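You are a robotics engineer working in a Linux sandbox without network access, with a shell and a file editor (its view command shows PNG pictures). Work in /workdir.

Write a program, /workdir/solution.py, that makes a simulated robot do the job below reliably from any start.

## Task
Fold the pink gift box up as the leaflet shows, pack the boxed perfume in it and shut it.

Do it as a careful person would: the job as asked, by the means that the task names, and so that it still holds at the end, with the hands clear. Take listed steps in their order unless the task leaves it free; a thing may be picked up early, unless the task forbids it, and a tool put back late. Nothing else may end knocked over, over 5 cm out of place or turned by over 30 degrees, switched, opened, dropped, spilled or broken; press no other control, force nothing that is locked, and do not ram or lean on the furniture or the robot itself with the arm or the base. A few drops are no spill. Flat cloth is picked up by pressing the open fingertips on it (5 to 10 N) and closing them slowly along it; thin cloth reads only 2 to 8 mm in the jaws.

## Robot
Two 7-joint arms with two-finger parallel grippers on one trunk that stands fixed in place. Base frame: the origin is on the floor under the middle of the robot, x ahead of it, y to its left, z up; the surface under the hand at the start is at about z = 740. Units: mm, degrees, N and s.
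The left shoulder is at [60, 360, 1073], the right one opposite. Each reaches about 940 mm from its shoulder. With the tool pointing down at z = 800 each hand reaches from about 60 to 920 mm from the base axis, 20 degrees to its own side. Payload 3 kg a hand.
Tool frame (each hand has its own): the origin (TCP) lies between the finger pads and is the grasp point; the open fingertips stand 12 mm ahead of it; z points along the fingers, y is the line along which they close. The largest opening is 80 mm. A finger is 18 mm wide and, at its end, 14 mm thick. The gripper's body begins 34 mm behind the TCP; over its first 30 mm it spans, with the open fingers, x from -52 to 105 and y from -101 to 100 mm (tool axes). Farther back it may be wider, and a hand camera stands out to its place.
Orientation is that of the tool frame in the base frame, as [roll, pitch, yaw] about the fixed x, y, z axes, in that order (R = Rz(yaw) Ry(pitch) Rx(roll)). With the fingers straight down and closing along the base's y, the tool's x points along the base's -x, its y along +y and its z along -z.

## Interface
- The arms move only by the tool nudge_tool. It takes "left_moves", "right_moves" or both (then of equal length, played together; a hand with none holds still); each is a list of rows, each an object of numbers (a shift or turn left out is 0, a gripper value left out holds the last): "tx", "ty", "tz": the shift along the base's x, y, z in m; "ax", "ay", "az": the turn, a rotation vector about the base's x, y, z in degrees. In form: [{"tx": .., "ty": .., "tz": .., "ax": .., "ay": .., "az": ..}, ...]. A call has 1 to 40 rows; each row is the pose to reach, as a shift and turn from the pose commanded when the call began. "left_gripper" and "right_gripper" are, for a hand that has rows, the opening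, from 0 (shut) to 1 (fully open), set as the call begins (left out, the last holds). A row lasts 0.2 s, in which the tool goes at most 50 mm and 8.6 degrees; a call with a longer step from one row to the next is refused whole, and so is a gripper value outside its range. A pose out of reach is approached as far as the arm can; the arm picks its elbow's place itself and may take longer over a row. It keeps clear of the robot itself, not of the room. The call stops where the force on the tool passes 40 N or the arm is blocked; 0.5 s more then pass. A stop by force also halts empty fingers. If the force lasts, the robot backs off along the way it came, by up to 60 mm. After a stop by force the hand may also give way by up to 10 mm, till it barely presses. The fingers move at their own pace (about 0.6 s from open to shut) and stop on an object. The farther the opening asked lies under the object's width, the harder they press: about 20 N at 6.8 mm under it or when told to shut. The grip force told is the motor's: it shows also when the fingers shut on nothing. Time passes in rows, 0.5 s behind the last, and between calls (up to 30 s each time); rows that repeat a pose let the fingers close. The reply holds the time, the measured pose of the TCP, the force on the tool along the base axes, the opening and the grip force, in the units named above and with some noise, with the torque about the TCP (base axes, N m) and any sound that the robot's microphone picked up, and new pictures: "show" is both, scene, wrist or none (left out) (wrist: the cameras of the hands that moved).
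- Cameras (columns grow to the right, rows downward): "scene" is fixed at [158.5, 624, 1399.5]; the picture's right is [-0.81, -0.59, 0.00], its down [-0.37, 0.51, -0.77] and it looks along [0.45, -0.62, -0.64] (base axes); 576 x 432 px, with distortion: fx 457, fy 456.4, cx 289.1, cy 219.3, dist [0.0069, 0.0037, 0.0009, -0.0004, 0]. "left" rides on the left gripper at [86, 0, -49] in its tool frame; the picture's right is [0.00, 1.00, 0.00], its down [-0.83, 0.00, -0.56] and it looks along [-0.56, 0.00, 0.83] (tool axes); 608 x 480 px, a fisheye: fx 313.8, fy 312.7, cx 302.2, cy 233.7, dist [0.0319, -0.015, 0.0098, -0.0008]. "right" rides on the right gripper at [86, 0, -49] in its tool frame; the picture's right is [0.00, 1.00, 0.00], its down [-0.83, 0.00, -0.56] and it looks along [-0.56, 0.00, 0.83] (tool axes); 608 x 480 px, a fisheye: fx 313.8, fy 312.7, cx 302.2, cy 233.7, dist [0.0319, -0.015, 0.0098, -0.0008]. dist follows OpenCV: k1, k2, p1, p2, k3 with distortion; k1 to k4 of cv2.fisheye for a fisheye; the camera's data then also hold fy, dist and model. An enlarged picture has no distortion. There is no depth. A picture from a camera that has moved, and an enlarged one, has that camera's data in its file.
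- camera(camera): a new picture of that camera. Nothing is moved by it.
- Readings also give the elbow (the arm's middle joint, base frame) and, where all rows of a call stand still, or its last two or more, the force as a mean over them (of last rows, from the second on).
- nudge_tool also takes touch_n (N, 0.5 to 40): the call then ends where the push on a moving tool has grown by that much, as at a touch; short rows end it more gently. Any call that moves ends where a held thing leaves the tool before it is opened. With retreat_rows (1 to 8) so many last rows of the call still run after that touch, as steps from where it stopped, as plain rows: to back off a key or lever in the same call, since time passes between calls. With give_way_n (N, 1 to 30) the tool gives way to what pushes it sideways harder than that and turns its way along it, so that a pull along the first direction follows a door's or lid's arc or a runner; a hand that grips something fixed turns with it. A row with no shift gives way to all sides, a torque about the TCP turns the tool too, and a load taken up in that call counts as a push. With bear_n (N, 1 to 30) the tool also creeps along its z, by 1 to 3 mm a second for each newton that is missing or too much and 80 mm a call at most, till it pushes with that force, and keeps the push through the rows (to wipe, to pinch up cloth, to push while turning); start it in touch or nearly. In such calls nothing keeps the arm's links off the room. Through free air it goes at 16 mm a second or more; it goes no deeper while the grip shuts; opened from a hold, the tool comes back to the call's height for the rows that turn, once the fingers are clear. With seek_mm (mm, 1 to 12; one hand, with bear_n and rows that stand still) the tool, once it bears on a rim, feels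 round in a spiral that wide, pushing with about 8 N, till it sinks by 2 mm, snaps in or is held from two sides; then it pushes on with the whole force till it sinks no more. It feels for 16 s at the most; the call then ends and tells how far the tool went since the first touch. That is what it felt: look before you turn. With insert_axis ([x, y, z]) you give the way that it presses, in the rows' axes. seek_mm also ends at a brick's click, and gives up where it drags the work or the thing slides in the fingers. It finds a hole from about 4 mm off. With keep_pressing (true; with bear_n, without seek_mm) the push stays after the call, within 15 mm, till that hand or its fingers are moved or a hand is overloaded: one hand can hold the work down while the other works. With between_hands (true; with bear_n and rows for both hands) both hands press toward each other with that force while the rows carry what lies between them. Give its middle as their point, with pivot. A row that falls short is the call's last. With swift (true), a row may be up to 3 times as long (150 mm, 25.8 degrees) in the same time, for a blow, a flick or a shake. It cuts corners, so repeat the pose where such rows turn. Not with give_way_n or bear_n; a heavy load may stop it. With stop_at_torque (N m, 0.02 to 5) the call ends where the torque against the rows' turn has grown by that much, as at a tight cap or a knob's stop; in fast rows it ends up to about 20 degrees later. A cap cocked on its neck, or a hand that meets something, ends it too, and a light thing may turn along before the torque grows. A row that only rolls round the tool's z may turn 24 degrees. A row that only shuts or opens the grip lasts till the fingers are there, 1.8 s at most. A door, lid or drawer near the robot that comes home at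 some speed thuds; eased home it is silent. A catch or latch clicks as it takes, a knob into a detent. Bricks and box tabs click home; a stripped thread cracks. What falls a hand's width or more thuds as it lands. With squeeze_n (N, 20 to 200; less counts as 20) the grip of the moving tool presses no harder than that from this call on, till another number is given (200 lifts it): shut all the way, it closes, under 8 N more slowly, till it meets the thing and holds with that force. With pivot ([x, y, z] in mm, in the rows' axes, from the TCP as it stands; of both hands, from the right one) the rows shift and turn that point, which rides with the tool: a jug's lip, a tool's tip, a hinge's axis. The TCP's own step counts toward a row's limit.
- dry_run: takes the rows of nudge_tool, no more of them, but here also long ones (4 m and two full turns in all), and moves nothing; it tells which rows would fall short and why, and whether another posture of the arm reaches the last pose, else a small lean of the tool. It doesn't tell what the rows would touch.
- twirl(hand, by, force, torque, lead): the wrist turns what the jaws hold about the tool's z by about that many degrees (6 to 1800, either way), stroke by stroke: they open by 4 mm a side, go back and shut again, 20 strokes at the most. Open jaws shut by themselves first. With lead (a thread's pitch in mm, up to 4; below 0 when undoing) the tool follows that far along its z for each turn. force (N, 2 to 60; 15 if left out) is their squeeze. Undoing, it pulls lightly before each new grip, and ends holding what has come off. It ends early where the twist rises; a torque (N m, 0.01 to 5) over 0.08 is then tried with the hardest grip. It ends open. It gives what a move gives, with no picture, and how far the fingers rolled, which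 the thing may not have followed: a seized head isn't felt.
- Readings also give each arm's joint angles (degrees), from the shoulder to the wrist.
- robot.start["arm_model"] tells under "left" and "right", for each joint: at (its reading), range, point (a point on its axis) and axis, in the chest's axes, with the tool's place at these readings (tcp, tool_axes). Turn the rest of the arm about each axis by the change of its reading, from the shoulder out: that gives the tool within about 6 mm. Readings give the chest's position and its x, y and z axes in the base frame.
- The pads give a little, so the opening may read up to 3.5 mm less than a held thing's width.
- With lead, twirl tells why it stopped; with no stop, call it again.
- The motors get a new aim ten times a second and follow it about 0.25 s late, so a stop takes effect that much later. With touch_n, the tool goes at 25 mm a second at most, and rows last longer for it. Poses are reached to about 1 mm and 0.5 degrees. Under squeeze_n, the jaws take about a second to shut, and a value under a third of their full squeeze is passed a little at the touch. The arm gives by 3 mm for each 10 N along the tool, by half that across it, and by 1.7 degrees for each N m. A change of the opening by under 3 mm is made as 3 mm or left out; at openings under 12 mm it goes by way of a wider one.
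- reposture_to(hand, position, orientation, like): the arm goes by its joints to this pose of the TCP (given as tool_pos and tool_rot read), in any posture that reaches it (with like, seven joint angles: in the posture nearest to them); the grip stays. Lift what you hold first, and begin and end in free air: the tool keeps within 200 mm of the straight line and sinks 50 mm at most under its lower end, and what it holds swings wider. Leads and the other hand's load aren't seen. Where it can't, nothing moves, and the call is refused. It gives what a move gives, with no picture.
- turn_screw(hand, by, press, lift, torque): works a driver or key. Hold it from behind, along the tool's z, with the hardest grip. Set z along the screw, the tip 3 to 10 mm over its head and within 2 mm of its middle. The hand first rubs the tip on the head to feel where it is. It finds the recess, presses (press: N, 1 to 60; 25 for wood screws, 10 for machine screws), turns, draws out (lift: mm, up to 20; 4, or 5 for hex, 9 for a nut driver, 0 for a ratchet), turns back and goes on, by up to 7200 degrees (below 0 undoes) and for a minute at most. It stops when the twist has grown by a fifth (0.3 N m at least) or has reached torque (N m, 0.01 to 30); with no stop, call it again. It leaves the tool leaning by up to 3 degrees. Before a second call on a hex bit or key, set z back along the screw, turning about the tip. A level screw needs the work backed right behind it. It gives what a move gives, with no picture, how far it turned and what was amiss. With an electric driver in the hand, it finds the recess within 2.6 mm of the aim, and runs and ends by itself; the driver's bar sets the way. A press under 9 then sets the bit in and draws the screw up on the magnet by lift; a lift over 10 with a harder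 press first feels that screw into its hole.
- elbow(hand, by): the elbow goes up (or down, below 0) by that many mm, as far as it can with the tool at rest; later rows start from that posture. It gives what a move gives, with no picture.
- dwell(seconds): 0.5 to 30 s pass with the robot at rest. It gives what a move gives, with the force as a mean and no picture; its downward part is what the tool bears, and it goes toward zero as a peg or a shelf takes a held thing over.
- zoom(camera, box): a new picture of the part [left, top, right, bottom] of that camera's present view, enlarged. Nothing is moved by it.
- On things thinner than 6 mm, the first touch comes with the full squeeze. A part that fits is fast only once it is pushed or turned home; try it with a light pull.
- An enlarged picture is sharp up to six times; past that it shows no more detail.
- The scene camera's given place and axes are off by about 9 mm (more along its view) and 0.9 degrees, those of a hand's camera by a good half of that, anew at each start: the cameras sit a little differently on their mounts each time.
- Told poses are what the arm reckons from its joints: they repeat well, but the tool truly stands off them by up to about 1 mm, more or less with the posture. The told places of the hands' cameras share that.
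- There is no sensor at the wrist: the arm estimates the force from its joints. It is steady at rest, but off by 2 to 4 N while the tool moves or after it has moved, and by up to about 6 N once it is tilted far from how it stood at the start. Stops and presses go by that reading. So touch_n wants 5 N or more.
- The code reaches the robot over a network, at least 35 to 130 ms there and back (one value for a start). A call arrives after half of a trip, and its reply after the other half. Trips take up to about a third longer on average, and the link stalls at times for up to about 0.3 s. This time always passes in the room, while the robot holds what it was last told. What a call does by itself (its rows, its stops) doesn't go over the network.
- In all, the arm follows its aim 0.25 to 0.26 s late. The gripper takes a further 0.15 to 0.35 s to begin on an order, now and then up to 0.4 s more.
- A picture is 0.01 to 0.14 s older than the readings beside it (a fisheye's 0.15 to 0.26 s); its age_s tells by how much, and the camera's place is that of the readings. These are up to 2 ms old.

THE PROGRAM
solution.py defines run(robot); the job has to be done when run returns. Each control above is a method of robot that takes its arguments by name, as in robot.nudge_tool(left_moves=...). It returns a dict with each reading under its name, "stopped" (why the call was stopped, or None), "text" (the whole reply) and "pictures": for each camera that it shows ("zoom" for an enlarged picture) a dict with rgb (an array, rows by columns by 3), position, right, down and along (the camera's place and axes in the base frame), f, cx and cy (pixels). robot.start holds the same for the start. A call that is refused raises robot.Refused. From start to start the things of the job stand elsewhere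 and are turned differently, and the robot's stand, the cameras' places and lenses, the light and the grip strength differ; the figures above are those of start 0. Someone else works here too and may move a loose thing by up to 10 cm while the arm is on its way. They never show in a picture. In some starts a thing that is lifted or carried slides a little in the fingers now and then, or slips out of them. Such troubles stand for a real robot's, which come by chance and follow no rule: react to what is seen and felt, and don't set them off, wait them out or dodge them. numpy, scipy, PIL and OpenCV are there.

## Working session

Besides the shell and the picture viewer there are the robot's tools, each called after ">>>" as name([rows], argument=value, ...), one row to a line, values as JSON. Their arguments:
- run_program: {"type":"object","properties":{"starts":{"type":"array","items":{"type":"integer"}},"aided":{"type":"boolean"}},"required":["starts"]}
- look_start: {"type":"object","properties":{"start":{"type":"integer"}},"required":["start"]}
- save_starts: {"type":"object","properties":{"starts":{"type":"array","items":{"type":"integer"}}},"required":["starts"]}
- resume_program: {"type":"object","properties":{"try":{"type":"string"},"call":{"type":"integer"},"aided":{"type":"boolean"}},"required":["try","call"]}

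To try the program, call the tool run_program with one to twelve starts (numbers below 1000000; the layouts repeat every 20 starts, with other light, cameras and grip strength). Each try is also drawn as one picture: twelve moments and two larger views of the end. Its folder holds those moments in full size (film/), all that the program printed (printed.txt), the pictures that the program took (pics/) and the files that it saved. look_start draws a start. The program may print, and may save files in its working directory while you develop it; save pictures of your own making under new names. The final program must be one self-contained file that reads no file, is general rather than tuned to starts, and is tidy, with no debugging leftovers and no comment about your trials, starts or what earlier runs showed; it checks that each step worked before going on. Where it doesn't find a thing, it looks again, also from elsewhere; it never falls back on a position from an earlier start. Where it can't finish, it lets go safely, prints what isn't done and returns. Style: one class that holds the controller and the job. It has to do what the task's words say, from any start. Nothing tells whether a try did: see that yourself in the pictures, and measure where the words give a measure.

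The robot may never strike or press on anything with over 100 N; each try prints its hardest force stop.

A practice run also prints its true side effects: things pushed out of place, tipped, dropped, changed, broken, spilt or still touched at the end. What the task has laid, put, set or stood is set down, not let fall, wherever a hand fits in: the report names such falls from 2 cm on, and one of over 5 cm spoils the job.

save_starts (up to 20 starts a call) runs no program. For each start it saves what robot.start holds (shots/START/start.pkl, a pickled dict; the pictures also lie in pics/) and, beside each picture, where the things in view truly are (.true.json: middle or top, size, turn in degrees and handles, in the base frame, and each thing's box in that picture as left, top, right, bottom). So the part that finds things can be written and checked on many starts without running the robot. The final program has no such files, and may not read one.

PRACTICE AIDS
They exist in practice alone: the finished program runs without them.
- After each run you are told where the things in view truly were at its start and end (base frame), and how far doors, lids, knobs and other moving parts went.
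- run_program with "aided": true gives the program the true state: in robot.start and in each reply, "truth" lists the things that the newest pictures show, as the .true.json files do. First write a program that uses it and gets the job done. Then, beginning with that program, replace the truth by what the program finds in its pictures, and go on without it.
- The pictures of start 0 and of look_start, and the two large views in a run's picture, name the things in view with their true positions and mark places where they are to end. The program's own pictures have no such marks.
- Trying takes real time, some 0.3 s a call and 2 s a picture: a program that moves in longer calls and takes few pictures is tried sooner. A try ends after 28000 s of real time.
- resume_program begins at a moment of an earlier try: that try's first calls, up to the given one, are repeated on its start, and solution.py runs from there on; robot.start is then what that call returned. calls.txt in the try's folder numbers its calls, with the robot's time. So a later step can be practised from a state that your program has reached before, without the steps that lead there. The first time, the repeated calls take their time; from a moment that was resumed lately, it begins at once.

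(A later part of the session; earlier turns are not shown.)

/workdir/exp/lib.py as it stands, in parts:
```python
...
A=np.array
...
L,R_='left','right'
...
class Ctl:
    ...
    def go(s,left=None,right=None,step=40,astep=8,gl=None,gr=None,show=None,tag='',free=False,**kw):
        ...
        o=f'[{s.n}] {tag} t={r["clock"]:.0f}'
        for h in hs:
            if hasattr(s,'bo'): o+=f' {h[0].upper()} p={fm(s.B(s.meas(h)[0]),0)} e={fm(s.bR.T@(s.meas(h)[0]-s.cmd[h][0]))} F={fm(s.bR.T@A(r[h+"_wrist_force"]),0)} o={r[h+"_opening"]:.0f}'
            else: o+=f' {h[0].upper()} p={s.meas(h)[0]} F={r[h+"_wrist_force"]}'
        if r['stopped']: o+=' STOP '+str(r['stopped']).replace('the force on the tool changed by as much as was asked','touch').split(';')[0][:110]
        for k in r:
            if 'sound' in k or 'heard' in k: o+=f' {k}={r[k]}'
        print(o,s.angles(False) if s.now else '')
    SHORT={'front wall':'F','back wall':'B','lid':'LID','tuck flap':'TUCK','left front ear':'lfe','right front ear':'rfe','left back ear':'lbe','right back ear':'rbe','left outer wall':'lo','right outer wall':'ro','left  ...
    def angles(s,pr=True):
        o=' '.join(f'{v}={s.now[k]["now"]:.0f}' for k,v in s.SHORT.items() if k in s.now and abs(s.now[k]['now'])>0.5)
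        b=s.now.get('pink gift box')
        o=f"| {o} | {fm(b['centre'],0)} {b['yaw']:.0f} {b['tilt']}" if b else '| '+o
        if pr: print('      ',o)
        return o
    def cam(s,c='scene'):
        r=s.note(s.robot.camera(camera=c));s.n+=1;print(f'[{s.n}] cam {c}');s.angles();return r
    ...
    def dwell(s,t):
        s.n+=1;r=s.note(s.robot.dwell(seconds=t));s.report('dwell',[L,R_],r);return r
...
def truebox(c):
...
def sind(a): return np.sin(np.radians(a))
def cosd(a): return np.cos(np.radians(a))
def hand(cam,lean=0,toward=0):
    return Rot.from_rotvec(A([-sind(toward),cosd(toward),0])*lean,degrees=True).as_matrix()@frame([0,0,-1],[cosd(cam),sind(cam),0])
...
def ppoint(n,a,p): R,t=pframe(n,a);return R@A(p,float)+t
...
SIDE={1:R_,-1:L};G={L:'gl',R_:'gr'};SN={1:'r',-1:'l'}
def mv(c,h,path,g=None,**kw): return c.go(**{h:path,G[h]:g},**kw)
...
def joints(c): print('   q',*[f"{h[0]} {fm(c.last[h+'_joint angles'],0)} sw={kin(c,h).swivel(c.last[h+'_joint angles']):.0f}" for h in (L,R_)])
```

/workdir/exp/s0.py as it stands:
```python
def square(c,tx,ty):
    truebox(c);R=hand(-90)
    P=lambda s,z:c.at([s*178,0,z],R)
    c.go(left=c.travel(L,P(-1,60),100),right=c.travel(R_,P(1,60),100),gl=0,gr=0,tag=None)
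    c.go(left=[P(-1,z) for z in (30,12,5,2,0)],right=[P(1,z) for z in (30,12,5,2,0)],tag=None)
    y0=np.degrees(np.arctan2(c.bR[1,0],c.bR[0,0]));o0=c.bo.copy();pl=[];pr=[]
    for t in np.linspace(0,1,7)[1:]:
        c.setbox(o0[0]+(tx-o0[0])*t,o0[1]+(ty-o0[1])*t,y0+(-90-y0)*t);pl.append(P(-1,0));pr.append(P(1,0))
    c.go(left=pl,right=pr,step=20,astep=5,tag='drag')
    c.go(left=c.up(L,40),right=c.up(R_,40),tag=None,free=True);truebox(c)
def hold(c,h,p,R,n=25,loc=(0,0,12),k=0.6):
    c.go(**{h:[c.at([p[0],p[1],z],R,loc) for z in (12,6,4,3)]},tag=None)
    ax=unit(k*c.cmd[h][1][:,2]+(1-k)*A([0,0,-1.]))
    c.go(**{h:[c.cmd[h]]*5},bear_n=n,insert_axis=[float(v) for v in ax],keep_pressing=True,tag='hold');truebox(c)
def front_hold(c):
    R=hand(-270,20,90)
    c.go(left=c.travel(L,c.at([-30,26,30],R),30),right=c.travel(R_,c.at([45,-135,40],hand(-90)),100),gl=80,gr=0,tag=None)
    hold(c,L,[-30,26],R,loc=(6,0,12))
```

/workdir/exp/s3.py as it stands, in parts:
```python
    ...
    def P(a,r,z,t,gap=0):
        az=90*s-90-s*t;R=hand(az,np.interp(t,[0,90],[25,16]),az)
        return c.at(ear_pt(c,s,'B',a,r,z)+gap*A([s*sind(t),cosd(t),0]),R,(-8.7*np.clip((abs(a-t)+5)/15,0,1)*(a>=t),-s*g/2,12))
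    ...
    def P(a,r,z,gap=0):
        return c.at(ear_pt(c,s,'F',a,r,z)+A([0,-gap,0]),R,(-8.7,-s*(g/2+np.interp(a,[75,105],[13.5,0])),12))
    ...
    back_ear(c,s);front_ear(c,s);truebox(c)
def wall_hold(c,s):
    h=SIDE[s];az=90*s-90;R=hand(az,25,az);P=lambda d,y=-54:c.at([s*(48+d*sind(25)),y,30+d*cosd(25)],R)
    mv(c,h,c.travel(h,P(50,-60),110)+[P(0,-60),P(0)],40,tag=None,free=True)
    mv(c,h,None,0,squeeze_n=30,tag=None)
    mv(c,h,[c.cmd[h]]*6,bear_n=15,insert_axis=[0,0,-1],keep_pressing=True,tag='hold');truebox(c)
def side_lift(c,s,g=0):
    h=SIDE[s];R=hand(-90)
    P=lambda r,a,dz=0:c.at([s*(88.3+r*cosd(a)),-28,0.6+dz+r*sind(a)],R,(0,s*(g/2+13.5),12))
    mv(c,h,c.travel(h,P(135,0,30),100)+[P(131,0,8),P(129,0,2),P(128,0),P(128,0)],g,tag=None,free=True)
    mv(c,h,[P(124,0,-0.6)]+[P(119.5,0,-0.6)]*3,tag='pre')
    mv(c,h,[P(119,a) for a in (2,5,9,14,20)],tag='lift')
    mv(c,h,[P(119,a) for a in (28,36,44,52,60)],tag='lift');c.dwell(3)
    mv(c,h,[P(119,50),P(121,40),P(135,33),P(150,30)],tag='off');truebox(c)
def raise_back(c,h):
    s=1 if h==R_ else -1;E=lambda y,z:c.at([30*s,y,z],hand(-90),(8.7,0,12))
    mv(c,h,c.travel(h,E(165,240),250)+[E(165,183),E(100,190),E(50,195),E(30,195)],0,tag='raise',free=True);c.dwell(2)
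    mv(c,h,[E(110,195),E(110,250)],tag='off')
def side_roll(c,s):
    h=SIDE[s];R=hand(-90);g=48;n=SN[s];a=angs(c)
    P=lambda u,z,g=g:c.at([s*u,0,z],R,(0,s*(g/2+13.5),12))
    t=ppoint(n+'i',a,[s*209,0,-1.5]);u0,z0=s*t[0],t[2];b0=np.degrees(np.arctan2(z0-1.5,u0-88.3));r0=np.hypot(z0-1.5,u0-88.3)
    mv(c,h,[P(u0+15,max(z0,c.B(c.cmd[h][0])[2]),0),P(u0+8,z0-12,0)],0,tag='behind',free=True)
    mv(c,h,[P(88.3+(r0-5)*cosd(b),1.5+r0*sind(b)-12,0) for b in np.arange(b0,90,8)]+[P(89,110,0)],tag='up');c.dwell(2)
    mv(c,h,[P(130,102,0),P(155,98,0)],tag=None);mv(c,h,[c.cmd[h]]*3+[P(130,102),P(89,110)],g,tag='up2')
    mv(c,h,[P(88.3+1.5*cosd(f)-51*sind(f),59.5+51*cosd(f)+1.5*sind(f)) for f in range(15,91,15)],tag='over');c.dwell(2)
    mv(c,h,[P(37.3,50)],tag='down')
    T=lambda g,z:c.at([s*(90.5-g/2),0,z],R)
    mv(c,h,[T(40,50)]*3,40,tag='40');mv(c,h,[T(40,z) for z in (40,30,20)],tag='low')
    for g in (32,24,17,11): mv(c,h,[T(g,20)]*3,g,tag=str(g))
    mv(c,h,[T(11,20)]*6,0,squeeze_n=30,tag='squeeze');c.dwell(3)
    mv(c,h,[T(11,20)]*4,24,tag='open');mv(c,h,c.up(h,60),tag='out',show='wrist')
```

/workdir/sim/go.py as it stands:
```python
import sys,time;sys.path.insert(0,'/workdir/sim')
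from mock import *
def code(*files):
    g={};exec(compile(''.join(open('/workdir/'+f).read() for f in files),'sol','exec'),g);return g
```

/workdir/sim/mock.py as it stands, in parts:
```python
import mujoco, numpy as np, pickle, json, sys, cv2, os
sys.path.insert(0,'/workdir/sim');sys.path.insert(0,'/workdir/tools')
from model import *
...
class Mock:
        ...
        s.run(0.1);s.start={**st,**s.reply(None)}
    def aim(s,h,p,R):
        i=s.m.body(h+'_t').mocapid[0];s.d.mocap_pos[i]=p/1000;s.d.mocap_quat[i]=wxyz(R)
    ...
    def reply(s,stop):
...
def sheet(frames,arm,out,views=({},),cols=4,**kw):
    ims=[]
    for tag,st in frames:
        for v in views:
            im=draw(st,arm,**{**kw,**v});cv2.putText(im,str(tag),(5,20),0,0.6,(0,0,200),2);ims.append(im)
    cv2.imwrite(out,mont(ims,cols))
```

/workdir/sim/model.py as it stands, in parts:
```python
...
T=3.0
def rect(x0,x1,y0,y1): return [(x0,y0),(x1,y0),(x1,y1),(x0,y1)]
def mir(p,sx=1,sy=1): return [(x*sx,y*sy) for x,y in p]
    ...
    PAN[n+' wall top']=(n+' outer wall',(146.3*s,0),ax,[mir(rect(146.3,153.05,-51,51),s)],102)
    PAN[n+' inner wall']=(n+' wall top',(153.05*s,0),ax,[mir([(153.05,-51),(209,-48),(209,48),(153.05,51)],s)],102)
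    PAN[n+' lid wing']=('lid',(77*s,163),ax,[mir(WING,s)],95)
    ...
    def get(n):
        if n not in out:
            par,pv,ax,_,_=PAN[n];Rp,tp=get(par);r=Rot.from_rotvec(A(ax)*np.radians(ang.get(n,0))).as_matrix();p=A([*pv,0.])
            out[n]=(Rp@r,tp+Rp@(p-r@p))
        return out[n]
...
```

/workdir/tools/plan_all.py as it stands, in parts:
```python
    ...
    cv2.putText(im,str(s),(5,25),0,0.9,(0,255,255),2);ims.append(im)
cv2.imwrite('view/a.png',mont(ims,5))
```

View /workdir/runs/028_start0/film.png

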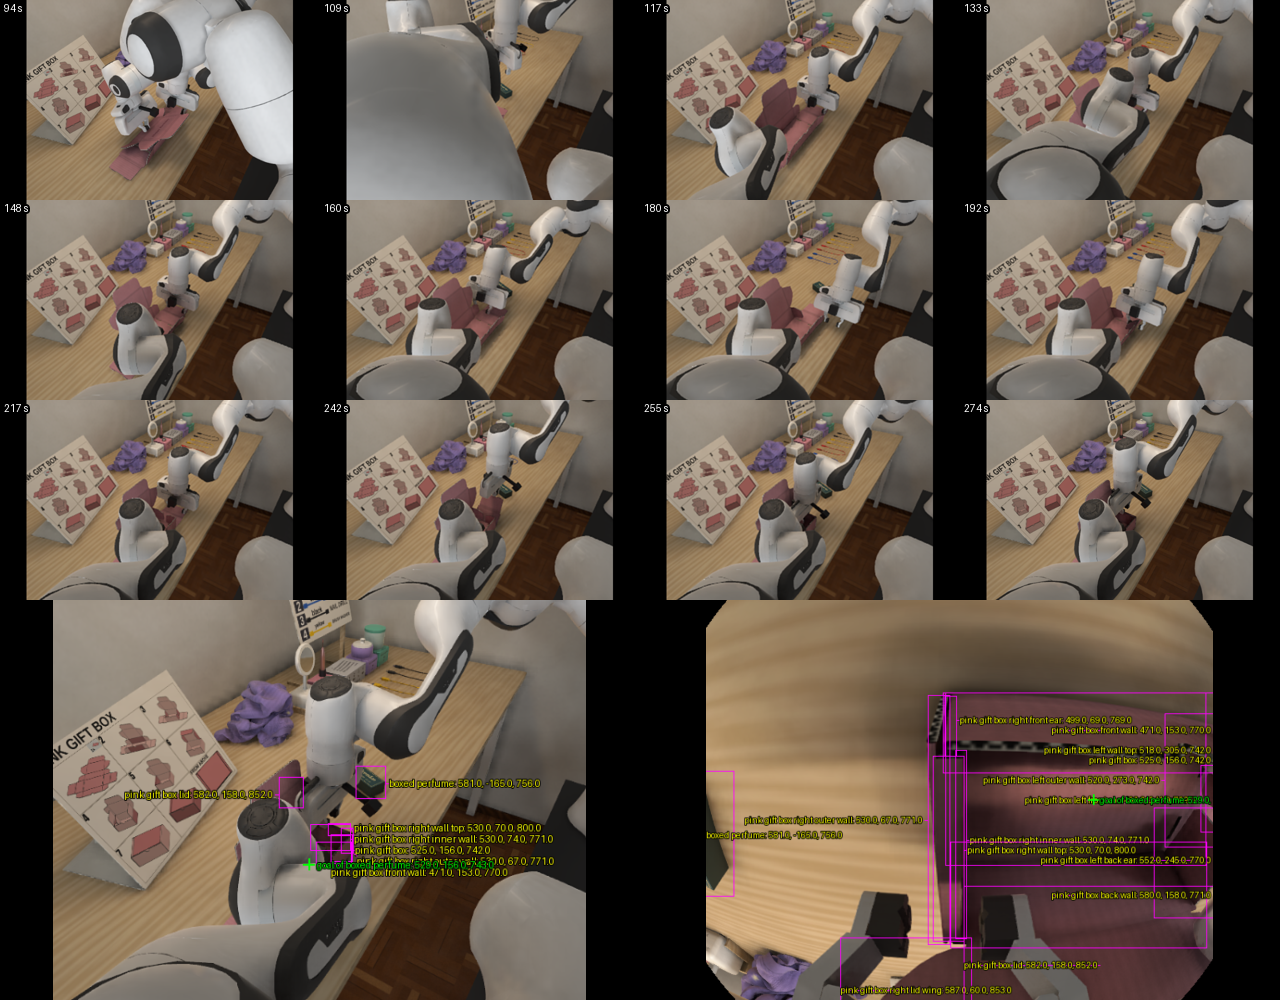

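```bash
cd /workdir; python3 - <<'E'
s=open('exp/s3.py').read()
old=s[s.index("    mv(c,h,[T(11,20)]*6,0,squeeze_n=30,tag='squeeze')"):]
new='''    mv(c,h,[T(11,17)]*2,tag=None)
    for n in (20,28,35):
        r=mv(c,h,[c.cmd[h]]*8,bear_n=n,tag=f'bear {n}')
        if r.get('heard'): break
    mv(c,h,[c.cmd[h]]*8,bear_n=25,tag='home')
    mv(c,h,[c.cmd[h]]*4,24,tag=None);mv(c,h,c.up(h,70),tag='out',free=True)
'''
s=s.replace(old,new).replace("y,30+d*cosd(25)],R)","y,33+d*cosd(25)],R)")
s+='''def wall_free(c,h):
    s=1 if h==R_ else -1
    mv(c,h,[c.cmd[h]]*4,30,tag=None,free=True);mv(c,h,(c.cmd[h][0]+c.bR@A([s*25,-4,60]),c.cmd[h][1]),tag=None,free=True)
'''
open('exp/s3.py','w').write(s)
E
cat > exp/e19.py <<'E'
def run(robot):
    c=Ctl(robot);truebox(c)
    mv(c,R_,c.at([200,-20,150],hand(-60)),tag=None,free=True)
    wall_free(c,L);mv(c,L,c.at([-200,-20,150],hand(-130)),tag=None)
    wall_hold(c,1);side_lift(c,-1);side_roll(c,-1);joints(c)
    mv(c,L,c.at([-200,0,270],hand(-150)),40,tag=None)
    R=hand(-180);P=lambda f,r=22:c.at([-30,54+104.7*sind(f),59.4+104.7*cosd(f)+r],R)
    mv(c,L,[P(0,100),P(0)],tag='flap');mv(c,L,None,0,squeeze_n=30,tag='pinch')
    for f in range(10,91,10):
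        r=mv(c,L,[P(f-5),P(f)],tag=f'back {f}',touch_n=14)
        if r['stopped']: break
    c.dwell(3);joints(c)
    mv(c,L,None,30,tag='open');mv(c,L,c.up(L,60),tag='up',show='both');c.dwell(4)
E
./mk.sh exp/lib.py exp/s0.py exp/s1.py exp/s2.py exp/s3.py exp/e19.py
python3 - <<'E'
s=open('/workdir/sim/mock.py').read()
s=s.replace("    def aim(s,h,p,R):","""    def lock(s,side):
        for n in (' outer wall',' wall top',' inner wall'):
            j=s.m.joint(side+n);j.range[:]=np.radians([89.7,90.3]);s.m.jnt_solref[j.id]=[0.003,1]
    def aim(s,h,p,R):""")
open('/workdir/sim/mock.py','w').write(s)
E
cat > /tmp/t.py <<'E'
import sys;sys.path.insert(0,'/workdir/sim')
from go import *
ang={'front wall':89,'back wall':89,**{f'{s} {w} ear':90 for s in('left','right') for w in('front','back')},'right outer wall':90,'right wall top':90,'right inner wall':90}
m=Mock(0,pose=(525,156,-87),ang=ang,mu_finger=0.6);m.lock('right')
g=code('exp/lib.py','exp/s0.py','exp/s1.py','exp/s2.py','exp/s3.py','exp/e19.py');c=g['Ctl'](m);g['truebox'](c);hand=g['hand']
c.go(left=c.at([-150,60,300],hand(-90)),right=c.at([220,-30,300],hand(-90)))
g['swing'](c,'left',c.at([-200,0,260],hand(-150)));g['swing'](c,'right',c.at([220,0,200],hand(-30)))
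g['wall_hold'](c,-1);m.start=m.reply(None);g['run'](m)
sheet(m.frames[8::2],m.arm,'view/a.png',cols=6,az=-60,el=30,dist=900,at=(0,0,80),size=(320,280),f=700,arms=False)
E
time python3 /tmp/t.py | cut -c1-200
```

```text
[1]  t=2 L p=-150,60,312 e=0.0,-0.0,-0.0 F=0,0,0 o=80 R p=220,-30,312 e=0.0,0.0,0.0 F=0,0,0 o=80 | F=89 B=89 lfe=90 rfe=90 lbe=90 rbe=90 ro=90 rt=90 ri=90 | 525,156,741 -87 0
swing left -97,53,106,137,-53,73,-17 got -97,53,106,137,-53,73,-17 t=5 
swing right -42,54,85,119,-59,70,7 got -42,54,85,119,-59,70,7 t=8 
[6] hold t=14 L p=-53,-54,44 e=0.0,0.0,0.0 F=0,0,15 o=3 | F=90 B=89 lfe=90 rfe=90 lbe=90 rbe=90 ro=90 rt=90 ri=90 | 525,156,742 -87 0
[7] hold t=27 R p=53,-54,44 e=0.0,0.0,0.0 F=0,0,15 o=3 | F=90 B=89 lfe=90 rfe=90 lbe=90 rbe=90 ro=90 rt=90 ri=90 | 525,156,742 -87 0
[9] pre t=32 L p=-222,-28,12 e=-0.8,0.0,0.0 F=-3,0,0 o=-0 | F=90 B=89 lfe=90 rfe=90 lbe=90 rbe=90 ro=90 rt=90 ri=90 | 525,156,742 -87 0
[10] lift t=33 L p=-214,-28,53 e=-0.7,0.1,-0.0 F=-3,0,-0 o=-0 | F=90 B=89 lfe=90 rfe=90 lbe=90 rbe=90 lo=13 ro=90 lt=8 rt=90 li=7 ri=90 | 525,156,742 -87 0
[11] lift t=35 L p=-161,-28,116 e=-0.0,-0.0,-0.0 F=0,0,0 o=0 | F=90 B=89 lfe=90 rfe=90 lbe=90 rbe=90 lo=1 ro=90 lt=-1 rt=90 li=-1 ri=90 | 525,156,742 -87 0
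[12] dwell t=38 L p=-161,-28,116 e=0.0,0.0,-0.0 F=0,0,0 o=0 R p=53,-54,44 e=0.2,0.1,-0.1 F=1,0,15 o=3 | F=90 B=88 lfe=90 rfe=90 lbe=90 rbe=90 lo=1 ro=90 rt=90 li=-1 ri=90 | 525,156,742 -87 0
[13] off t=39 L p=-232,-28,88 e=0.0,-0.0,-0.0 F=0,0,0 o=-0 | F=90 B=88 lfe=90 rfe=90 lbe=90 rbe=90 lo=1 ro=90 rt=90 li=-1 ri=90 | 525,156,742 -87 0
[14] behind t=41 L p=-231,-0,12 e=0.0,0.0,0.0 F=0,0,0 o=-0 STOP stopped in row 4 (left hand): the force on the tool passed its limit at 40 N | F=90 B=88 lfe=90 rfe=90 lbe=90 rbe=90 lo=1 ro=90 rt=90 li
[15] up t=41 L p=-228,-0,12 e=0.0,0.0,0.0 F=-0,0,0 o=-0 STOP stopped in row 1 (left hand): the force on the tool passed its limit at 40 N | F=90 B=89 lfe=90 rfe=90 lbe=90 rbe=90 lo=1 ro=90 rt=90 li=-1
[16] dwell t=43 L p=-228,-0,12 e=0.0,0.0,-0.0 F=-0,0,0 o=-0 R p=53,-54,44 e=0.3,0.1,-0.1 F=0,-0,0 o=3 | F=90 B=89 lfe=90 rfe=90 lbe=90 rbe=90 lo=1 ro=90 rt=90 li=-1 ri=90 | 525,156,741 -87 0
[18] up2 t=47 L p=-126,-0,122 e=0.0,-0.0,-0.0 F=0,0,0 o=48 | F=90 B=89 lfe=90 rfe=90 lbe=90 rbe=90 lo=1 ro=90 rt=90 li=-1 ri=90 | 525,156,741 -87 0
[19] over t=49 L p=-75,-0,73 e=0.0,-0.0,-0.0 F=0,0,0 o=48 | F=90 B=89 lfe=90 rfe=90 lbe=90 rbe=90 lo=1 ro=90 rt=90 li=-1 ri=90 | 525,156,741 -87 0
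[20] dwell t=51 L p=-75,-0,73 e=0.0,-0.0,-0.0 F=0,0,0 o=48 R p=53,-54,44 e=0.3,0.1,-0.1 F=0,-0,0 o=3 | F=90 B=89 lfe=90 rfe=90 lbe=90 rbe=90 lo=1 ro=90 rt=90 li=-1 ri=90 | 525,156,741 -87 0
    !! {'arms close': (23, 7, 10)}
[21] down t=51 L p=-75,-0,62 e=0.0,-0.0,-0.0 F=0,0,0 o=48 | F=90 B=89 lfe=90 rfe=90 lbe=90 rbe=90 lo=1 ro=90 rt=90 li=-1 ri=90 | 525,156,741 -87 0
[22] 40 t=53 L p=-70,-0,62 e=0.0,-0.0,-0.0 F=0,0,0 o=40 | F=90 B=89 lfe=90 rfe=90 lbe=90 rbe=90 lo=1 ro=90 rt=90 li=-1 ri=90 | 525,156,741 -87 0
[23] low t=54 L p=-70,-0,32 e=0.0,-0.0,-0.0 F=0,0,0 o=40 | F=90 B=89 lfe=90 rfe=90 lbe=90 rbe=90 lo=1 ro=90 rt=90 li=-1 ri=90 | 525,156,741 -87 0
[24] 32 t=55 L p=-74,-0,32 e=0.0,-0.0,-0.0 F=0,0,0 o=32 | F=90 B=89 lfe=90 rfe=90 lbe=90 rbe=90 lo=1 ro=90 rt=90 li=-1 ri=90 | 525,156,741 -87 0
[25] 24 t=56 L p=-78,-0,32 e=0.0,-0.0,-0.0 F=0,0,0 o=24 | F=90 B=89 lfe=90 rfe=90 lbe=90 rbe=90 lo=1 ro=90 rt=90 li=-1 ri=90 | 525,156,741 -87 0
[26] 17 t=57 L p=-82,-0,32 e=0.0,-0.0,-0.0 F=0,0,0 o=17 | F=90 B=89 lfe=90 rfe=90 lbe=90 rbe=90 lo=1 ro=90 rt=90 li=-1 ri=90 | 525,156,741 -87 0
[27] 11 t=59 L p=-85,-0,32 e=0.0,-0.0,-0.0 F=0,0,0 o=11 | F=90 B=89 lfe=90 rfe=90 lbe=90 rbe=90 lo=1 ro=90 rt=90 li=-1 ri=90 | 525,156,741 -87 0
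[29] bear 20 t=62 L p=-85,-0,15 e=0.0,0.0,0.0 F=-0,-0,20 o=11 | F=90 B=89 lfe=90 rfe=90 lbe=90 rbe=90 ro=90 rt=90 ri=90 | 525,155,741 -87 0
[30] bear 28 t=65 L p=-85,-0,15 e=0.0,0.0,0.0 F=0,-0,28 o=11 | F=90 B=89 lfe=90 rfe=90 lbe=90 rbe=90 ro=90 rt=90 ri=90 | 525,155,741 -87 0
[31] bear 35 t=67 L p=-85,-0,15 e=0.0,0.0,0.0 F=0,-0,35 o=11 | F=90 B=89 lfe=90 rfe=90 lbe=90 rbe=90 ro=90 rt=90 ri=90 | 525,155,741 -87 0
[32] home t=70 L p=-85,-0,15 e=0.0,0.0,0.0 F=0,-0,25 o=11 | F=90 B=89 lfe=90 rfe=90 lbe=90 rbe=90 ro=90 rt=90 ri=90 | 525,155,741 -87 0
[33] None t=71 L p=-85,-0,15 e=0.0,0.0,0.0 F=0,0,0 o=24 STOP stopped in row 1 (left hand): the force on the tool passed its limit at 40 N | F=90 B=89 lfe=90 rfe=90 lbe=90 rbe=90 ro=90 rt=90 ri=90 | 52
[34] out t=72 L p=-85,-0,85 e=0.0,0.0,-0.1 F=0,0,0 o=24 | F=90 B=89 lfe=90 rfe=90 lbe=90 rbe=90 ro=90 rt=90 ri=90 | 525,155,742 -87 0
   q l -57,44,66,136,-65,45,61 sw=40 r -21,77,65,114,-84,37,-6 sw=66
[36] flap t=76 L p=-30,54,198 e=0.0,0.0,0.0 F=0,0,0 o=40 | F=90 B=89 lfe=90 rfe=90 lbe=90 rbe=90 ro=90 rt=90 ri=90 | 525,155,742 -87 0
[37] pinch t=77 L p=-30,54,198 e=0.1,-0.0,-0.4 F=0,-1,-1 o=2 | F=91 B=88 lfe=90 rfe=90 lbe=90 rbe=90 ro=90 rt=90 ri=90 | 525,156,744 -87 2
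[38] back 10 t=79 L p=-30,72,196 e=0.1,-0.2,-0.3 F=0,-1,-1 o=3 | F=92 B=82 TUCK=6 lfe=90 rfe=90 lbe=90 rbe=90 ro=90 rt=90 ri=90 | 526,155,743 -87 2
[39] back 20 t=80 L p=-30,89,191 e=0.3,-0.7,-0.6 F=1,-3,-2 o=4 | F=90 B=81 LID=-4 TUCK=10 lfe=90 rfe=90 lbe=90 rbe=90 lo=-1 ro=90 rt=90 ri=90 | 526,156,742 -87 0
[40] back 30 t=81 L p=-30,106,186 e=-0.2,-0.3,2.1 F=-1,-1,7 o=4 | F=89 B=81 LID=-12 TUCK=16 lfe=90 rfe=90 lbe=90 rbe=90 ro=90 rt=90 ri=90 lw=-1 rw=-1 | 527,156,742 -87 1
[41] back 40 t=83 L p=-30,122,178 e=-0.3,0.9,3.9 F=-1,3,14 o=3 | F=88 B=81 LID=-22 TUCK=30 lfe=90 rfe=90 lbe=90 rbe=90 ro=90 rt=90 ri=90 lw=-1 rw=-1 | 528,156,743 -87 1
[42] back 50 t=84 L p=-30,136,165 e=-0.3,2.2,4.2 F=-1,8,15 o=3 | F=89 B=81 LID=-34 TUCK=43 lfe=90 rfe=90 lbe=90 rbe=90 ro=90 rt=90 ri=90 lw=-1 rw=-1 | 526,156,742 -87 1
[43] back 60 t=85 L p=-30,146,148 e=-0.4,1.4,2.6 F=-1,6,9 o=3 | F=89 B=86 LID=-51 TUCK=55 lfe=90 rfe=90 lbe=90 rbe=90 ro=90 rt=90 ri=90 lw=-1 rw=-1 | 526,156,742 -87 1
[44] back 70 t=87 L p=-30,154,131 e=-0.4,1.2,1.9 F=-1,4,7 o=3 | F=89 B=88 LID=-64 TUCK=66 lfe=90 rfe=90 lbe=90 rbe=90 ro=90 rt=90 ri=90 lw=-1 rw=-1 | 526,156,742 -87 1
[45] back 80 t=88 L p=-30,158,113 e=-0.4,1.1,1.6 F=-1,4,5 o=3 | F=89 B=90 LID=-75 TUCK=76 lfe=90 rfe=90 lbe=90 rbe=90 ro=90 rt=90 ri=90 lw=-1 rw=-1 | 526,156,742 -87 1
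[46] back 90 t=89 L p=-30,160,95 e=-0.4,1.5,1.5 F=-2,4,5 o=3 | F=89 B=88 LID=-84 TUCK=86 lfe=90 rfe=90 lbe=90 rbe=90 ro=90 rt=90 ri=90 lw=-1 rw=-1 | 525,155,742 -87 1
[47] dwell t=92 L p=-30,160,95 e=-0.5,1.3,1.2 F=-2,5,5 o=3 R p=53,-54,45 e=0.2,-0.4,1.0 F=1,-5,-0 o=3 | F=90 B=88 LID=-83 TUCK=86 lfe=90 rfe=90 lbe=90 rbe=90 ro=90 rt=90 ri=90 lw=-1 rw=-1 | 524,155,74
   q l -39,64,66,100,-66,64,-37 sw=56 r -22,77,65,114,-84,37,-6 sw=66
    !! {'touch tuck flap / left body': ''}
[48] open t=94 L p=-30,159,94 e=-0.0,0.6,0.6 F=-0,2,2 o=30 | F=89 B=84 LID=-71 TUCK=52 lfe=90 rfe=90 lbe=90 rbe=90 ro=90 rt=90 ri=90 | 524,155,742 -87 1
[49] up t=95 L p=-30,159,153 e=0.0,0.0,0.0 F=0,0,0 o=30 | F=89 B=84 LID=-49 TUCK=40 lfe=90 rfe=90 lbe=90 rbe=90 ro=90 rt=90 ri=90 | 525,155,742 -87 1
[50] dwell t=99 L p=-30,159,153 e=0.0,-0.0,0.0 F=0,-0,0 o=30 R p=53,-54,45 e=0.2,-0.4,1.0 F=0,0,-0 o=3 | F=89 B=86 LID=-48 TUCK=40 lfe=90 rfe=90 lbe=90 rbe=90 ro=90 rt=90 ri=90 | 525,155,742 -87 1
real	0m30.507s
user	0m30.182s
sys	0m0.112s
```

```bash
cd /workdir; python3 - <<'E'
s=open('exp/s3.py').read()
old=s[s.index("def side_lift"):s.index("def raise_back")]
new='''def chain(a,b,r=58.65):
    d=lambda t:A([cosd(t),sind(t)])
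    return A([88.3,1.5])+58*d(a)+6.75*d(a+b/2)+r*d(a+b)+1.5*d(a+b-90)
def side_lift(c,s,pre=3.5):
    h=SIDE[s];R=hand(-90)
    P=lambda u,z:c.at([s*u,-28,z],R,(0,s*13.5,12))
    mv(c,h,c.travel(h,P(224,30),100)+[P(219,8),P(217,2),P(216,0.3),P(216,0.3)],0,tag=None,free=True)
    mv(c,h,[P(212,0)]+[P(211.7-pre,0)]*2,tag='pre')
    Q=lambda a,b,i,d:P(*(chain(a,b)-[i,d]))
    mv(c,h,[Q(a,b,i,0) for a,b,i in ((1,3,pre),(3,8,pre),(6,16,pre),(10,25,3),(16,33,2),(24,38,1),(32,40,0))],tag='lift')
    mv(c,h,[Q(40,40,0,4),Q(48,40,0,9)]+[P(*chain(a,b,45)) for a,b in ((56,38),(66,34),(78,28),(90,22),(92,22))],tag='up');c.dwell(2)
'''
s=s.replace(old,new)
old=s[s.index("    t=ppoint(n+'i'"):s.index("    mv(c,h,[P(37.3,50)]")]
new='''    mv(c,h,[P(100,102,0),P(130,102,0)],tag=None);mv(c,h,[c.cmd[h]]*3+[P(89,105)],g,tag='up2')
    mv(c,h,[P(88.3+1.5*cosd(f)-r*sind(f),59.5+r*cosd(f)+1.5*sind(f)) for f,r in zip(range(15,91,15),(47,48,49,50,51,51))],tag='over');c.dwell(2)
'''
s=s.replace(old,new)
open('exp/s3.py','w').write(s)
E
cat > /tmp/t.py <<'E'
import sys;sys.path.insert(0,'/workdir/sim')
from go import *
ang={'front wall':89,'back wall':89,**{f'{s} {w} ear':90 for s in('left','right') for w in('front','back')},'right outer wall':90,'right wall top':90,'right inner wall':90}
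m=Mock(0,pose=(525,156,-87),ang=ang,mu_finger=float(sys.argv[1]));m.lock('right')
g=code('exp/lib.py','exp/s0.py','exp/s1.py','exp/s2.py','exp/s3.py','exp/e19.py');c=g['Ctl'](m);g['truebox'](c);hand=g['hand']
c.SHORT={k:v for k,v in c.SHORT.items() if v in('lo','lt','li')}
c.go(left=c.at([-150,60,300],hand(-90)),right=c.at([220,-30,300],hand(-90)))
g['swing'](c,'left',c.at([-200,0,260],hand(-150)));g['swing'](c,'right',c.at([220,0,200],hand(-30)))
g['wall_hold'](c,1);m.film=True;m.frames=[];g['side_lift'](c,-1,float(sys.argv[2]));fr=m.frames[-24:];m.film=False;m.frames=[];g['side_roll'](c,-1)
sheet(fr[::2]+m.frames[:12],m.arm,'view/a.png',cols=6,az=-90,el=5,dist=1500,at=(-120,0,70),size=(320,260),f=1600,arms=False)
E
python3 /tmp/t.py 0.45 2.5 | cut -c1-150 | sed -n 5,12p & python3 /tmp/t.py 0.6 4 | cut -c1-150 >/tmp/o2; wait; sed -n 5,22p /tmp/o2
```

```text
[8] pre t=19 L p=-223,-28,12 e=0.0,0.0,-0.0 F=0,0,0 o=0 |  | 525,156,742 -87 0
[9] lift t=21 L p=-175,-28,105 e=-0.0,-0.0,-0.0 F=0,0,0 o=0 |  | 525,156,742 -87 0
[10] up t=23 L p=-81,-28,120 e=-0.0,-0.0,0.0 F=0,0,0 o=0 |  | 525,156,742 -87 0
[11] dwell t=25 L p=-81,-28,120 e=0.0,-0.0,-0.0 F=0,0,0 o=-0 R p=53,-54,44 e=0.1,0.0,-0.0 F=0,0,15 o=3 |  | 525,156,742 -87 0
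[13] up2 t=28 L p=-127,0,117 e=-0.0,0.0,-0.0 F=0,0,0 o=48 |  | 525,156,742 -87 0
[14] over t=30 L p=-75,-0,73 e=-0.0,-0.0,0.0 F=0,0,0 o=48 |  | 525,156,742 -87 0
[15] dwell t=32 L p=-75,-0,73 e=0.0,-0.0,-0.0 F=0,0,0 o=48 R p=53,-54,44 e=0.1,0.0,-0.0 F=1,0,15 o=3 |  | 525,156,742 -87 0
    !! {'arms close': (23, 7, 10)}
[8] pre t=19 L p=-222,-28,12 e=-0.9,0.0,0.0 F=-3,0,0 o=-0 |  | 525,156,742 -87 0
[9] lift t=21 L p=-175,-28,105 e=-0.0,0.0,-0.0 F=0,0,0 o=0 | lo=1 lt=-1 li=-1 | 525,156,742 -87 0
[10] up t=23 L p=-81,-28,120 e=-0.0,-0.0,0.0 F=0,0,0 o=0 | lo=1 lt=-1 li=-1 | 525,156,742 -87 0
[11] dwell t=25 L p=-81,-28,120 e=0.0,-0.0,-0.0 F=0,0,0 o=-0 R p=53,-54,44 e=0.2,0.1,-0.1 F=1,0,15 o=3 | lo=1 li=-1 | 525,156,742 -87 0
[13] up2 t=28 L p=-127,0,117 e=-0.0,0.0,-0.0 F=0,0,0 o=48 | lo=1 li=-1 | 525,156,742 -87 0
[14] over t=30 L p=-75,-0,73 e=-0.0,-0.0,0.0 F=0,0,0 o=48 | lo=1 li=-1 | 525,156,742 -87 0
[15] dwell t=32 L p=-75,-0,73 e=0.0,-0.0,-0.0 F=0,0,0 o=48 R p=53,-54,44 e=0.4,0.2,-0.2 F=2,1,15 o=3 | lo=1 li=-1 | 525,155,742 -87 0
    !! {'arms close': (23, 7, 10)}
[16] down t=33 L p=-75,-0,62 e=0.0,-0.0,0.0 F=0,0,0 o=48 | lo=1 li=-1 | 525,155,742 -87 0
[17] 40 t=34 L p=-70,-0,62 e=0.0,-0.0,-0.0 F=0,0,0 o=40 | lo=1 li=-1 | 525,155,742 -87 0
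[18] low t=35 L p=-70,-0,32 e=0.0,-0.0,0.0 F=0,0,0 o=40 | lo=1 li=-1 | 525,155,742 -87 0
[19] 32 t=36 L p=-74,-0,32 e=0.0,-0.0,-0.0 F=0,0,0 o=32 | lo=1 li=-1 | 525,155,742 -87 0
[20] 24 t=37 L p=-78,-0,32 e=0.0,-0.0,-0.0 F=0,0,0 o=24 | lo=1 li=-1 | 525,155,742 -87 0
[21] 17 t=39 L p=-82,0,32 e=0.0,0.0,-0.0 F=0,0,0 o=17 | lo=1 li=-1 | 525,155,742 -87 0
[22] 11 t=40 L p=-85,-0,32 e=0.0,-0.0,-0.0 F=0,0,0 o=11 | lo=1 li=-1 | 525,155,742 -87 0
[24] bear 20 t=43 L p=-85,0,15 e=0.0,0.0,0.0 F=-0,0,20 o=11 |  | 525,155,741 -87 0
[25] bear 28 t=46 L p=-85,0,15 e=0.0,0.0,0.0 F=-0,0,28 o=11 |  | 525,155,741 -87 0
[26] bear 35 t=48 L p=-85,0,15 e=0.0,0.0,0.0 F=-0,0,35 o=11 |  | 525,155,741 -87 0
```

```bash
cd /workdir; python3 - <<'E'
s=open('sim/model.py').read()
s=s.replace("[mir([(153.05,-51),(209,-48),(209,48),(153.05,51)],s)],102)","[mir([(153.05,-51),(209,-48),(209,48),(153.05,51)],s),mir(rect(209,211.7,18.5,38),s),mir(rect(209,211.7,-38,-18.5),s)],102)")
open('sim/model.py','w').write(s)
E
python3 /tmp/t.py 0.45 2.5 | cut -c1-150 | sed -n 5,12p & python3 /tmp/t.py 0.6 4 | cut -c1-150 >/tmp/o2; wait; sed -n 5,24p /tmp/o2
```

```text
[8] pre t=19 L p=-224,-28,12 e=-1.7,0.1,0.0 F=-5,0,0 o=-1 |  | 525,156,742 -87 0
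[9] lift t=21 L p=-175,-28,105 e=-0.0,0.0,-0.0 F=0,0,0 o=0 |  | 525,155,742 -87 0
[10] up t=23 L p=-81,-28,120 e=-0.0,-0.0,0.0 F=0,0,0 o=0 |  | 525,155,742 -87 0
[11] dwell t=25 L p=-81,-28,120 e=0.0,-0.0,-0.0 F=0,0,0 o=-0 R p=54,-54,44 e=0.5,0.0,-0.2 F=2,0,15 o=3 |  | 525,155,742 -87 0
[13] up2 t=28 L p=-127,0,117 e=-0.0,-0.0,-0.0 F=0,0,0 o=48 |  | 525,155,742 -87 0
[14] over t=30 L p=-75,-0,73 e=-0.0,-0.0,0.0 F=0,0,0 o=48 |  | 525,155,742 -87 0
[15] dwell t=32 L p=-75,-0,73 e=0.0,-0.0,-0.0 F=0,0,0 o=48 R p=54,-54,44 e=0.6,0.1,-0.2 F=2,0,15 o=3 |  | 525,155,742 -87 0
    !! {'arms close': (24, 7, 10)}
[8] pre t=19 L p=-224,-28,12 e=-2.4,0.2,0.1 F=-8,1,0 o=-1 |  | 525,155,742 -87 0
[9] lift t=21 L p=-175,-28,105 e=-0.0,-0.0,-0.0 F=0,0,0 o=0 | lo=1 | 525,155,742 -87 0
[10] up t=23 L p=-81,-28,120 e=-0.0,-0.0,0.0 F=0,0,0 o=0 |  | 525,155,742 -87 0
[11] dwell t=25 L p=-81,-28,120 e=0.0,-0.0,-0.0 F=0,0,0 o=-0 R p=54,-54,43 e=0.8,-0.0,-0.4 F=3,-0,15 o=3 |  | 525,155,742 -87 0
[13] up2 t=28 L p=-127,0,117 e=-0.0,-0.0,-0.0 F=0,0,0 o=48 |  | 525,155,742 -87 0
[14] over t=30 L p=-75,-0,73 e=-0.0,-0.0,0.0 F=0,0,0 o=48 |  | 525,155,742 -87 0
[15] dwell t=32 L p=-75,-0,73 e=0.0,-0.0,-0.0 F=0,0,0 o=48 R p=54,-54,43 e=0.9,-0.0,-0.4 F=3,-0,15 o=3 |  | 525,155,742 -87 0
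    !! {'arms close': (24, 7, 10)}
[16] down t=33 L p=-75,-0,62 e=0.0,-0.0,0.0 F=0,0,0 o=48 |  | 525,155,742 -87 0
[17] 40 t=34 L p=-70,-0,62 e=0.0,-0.0,-0.0 F=0,0,0 o=40 |  | 525,155,742 -87 0
[18] low t=35 L p=-70,-0,32 e=0.0,-0.0,0.0 F=0,0,0 o=40 |  | 525,155,742 -87 0
[19] 32 t=36 L p=-74,-0,32 e=0.0,-0.0,-0.0 F=0,0,0 o=32 |  | 525,155,742 -87 0
[20] 24 t=37 L p=-78,-0,32 e=0.0,-0.0,-0.0 F=0,0,0 o=24 |  | 525,155,742 -87 0
[21] 17 t=39 L p=-82,0,32 e=0.0,0.0,-0.0 F=0,0,0 o=17 |  | 525,155,742 -87 0
[22] 11 t=40 L p=-85,-0,32 e=0.0,-0.0,-0.0 F=0,0,0 o=11 |  | 525,155,742 -87 0
[24] bear 20 t=43 L p=-85,0,15 e=0.0,0.0,0.0 F=-0,0,20 o=11 | lt=1 | 525,155,741 -87 0
[25] bear 28 t=46 L p=-85,0,15 e=0.0,0.0,0.0 F=-0,0,28 o=11 | lt=1 | 525,155,741 -87 0
[26] bear 35 t=48 L p=-85,0,15 e=0.0,0.0,0.0 F=-0,0,35 o=11 | lt=1 | 525,155,741 -87 0
[27] home t=51 L p=-85,0,15 e=0.0,0.0,0.0 F=0,0,25 o=11 | lt=1 | 525,155,741 -87 0
[29] out t=53 L p=-85,-0,78 e=-0.0,-0.1,-7.1 F=0,0,0 o=24 |  | 525,155,742 -87 0
```

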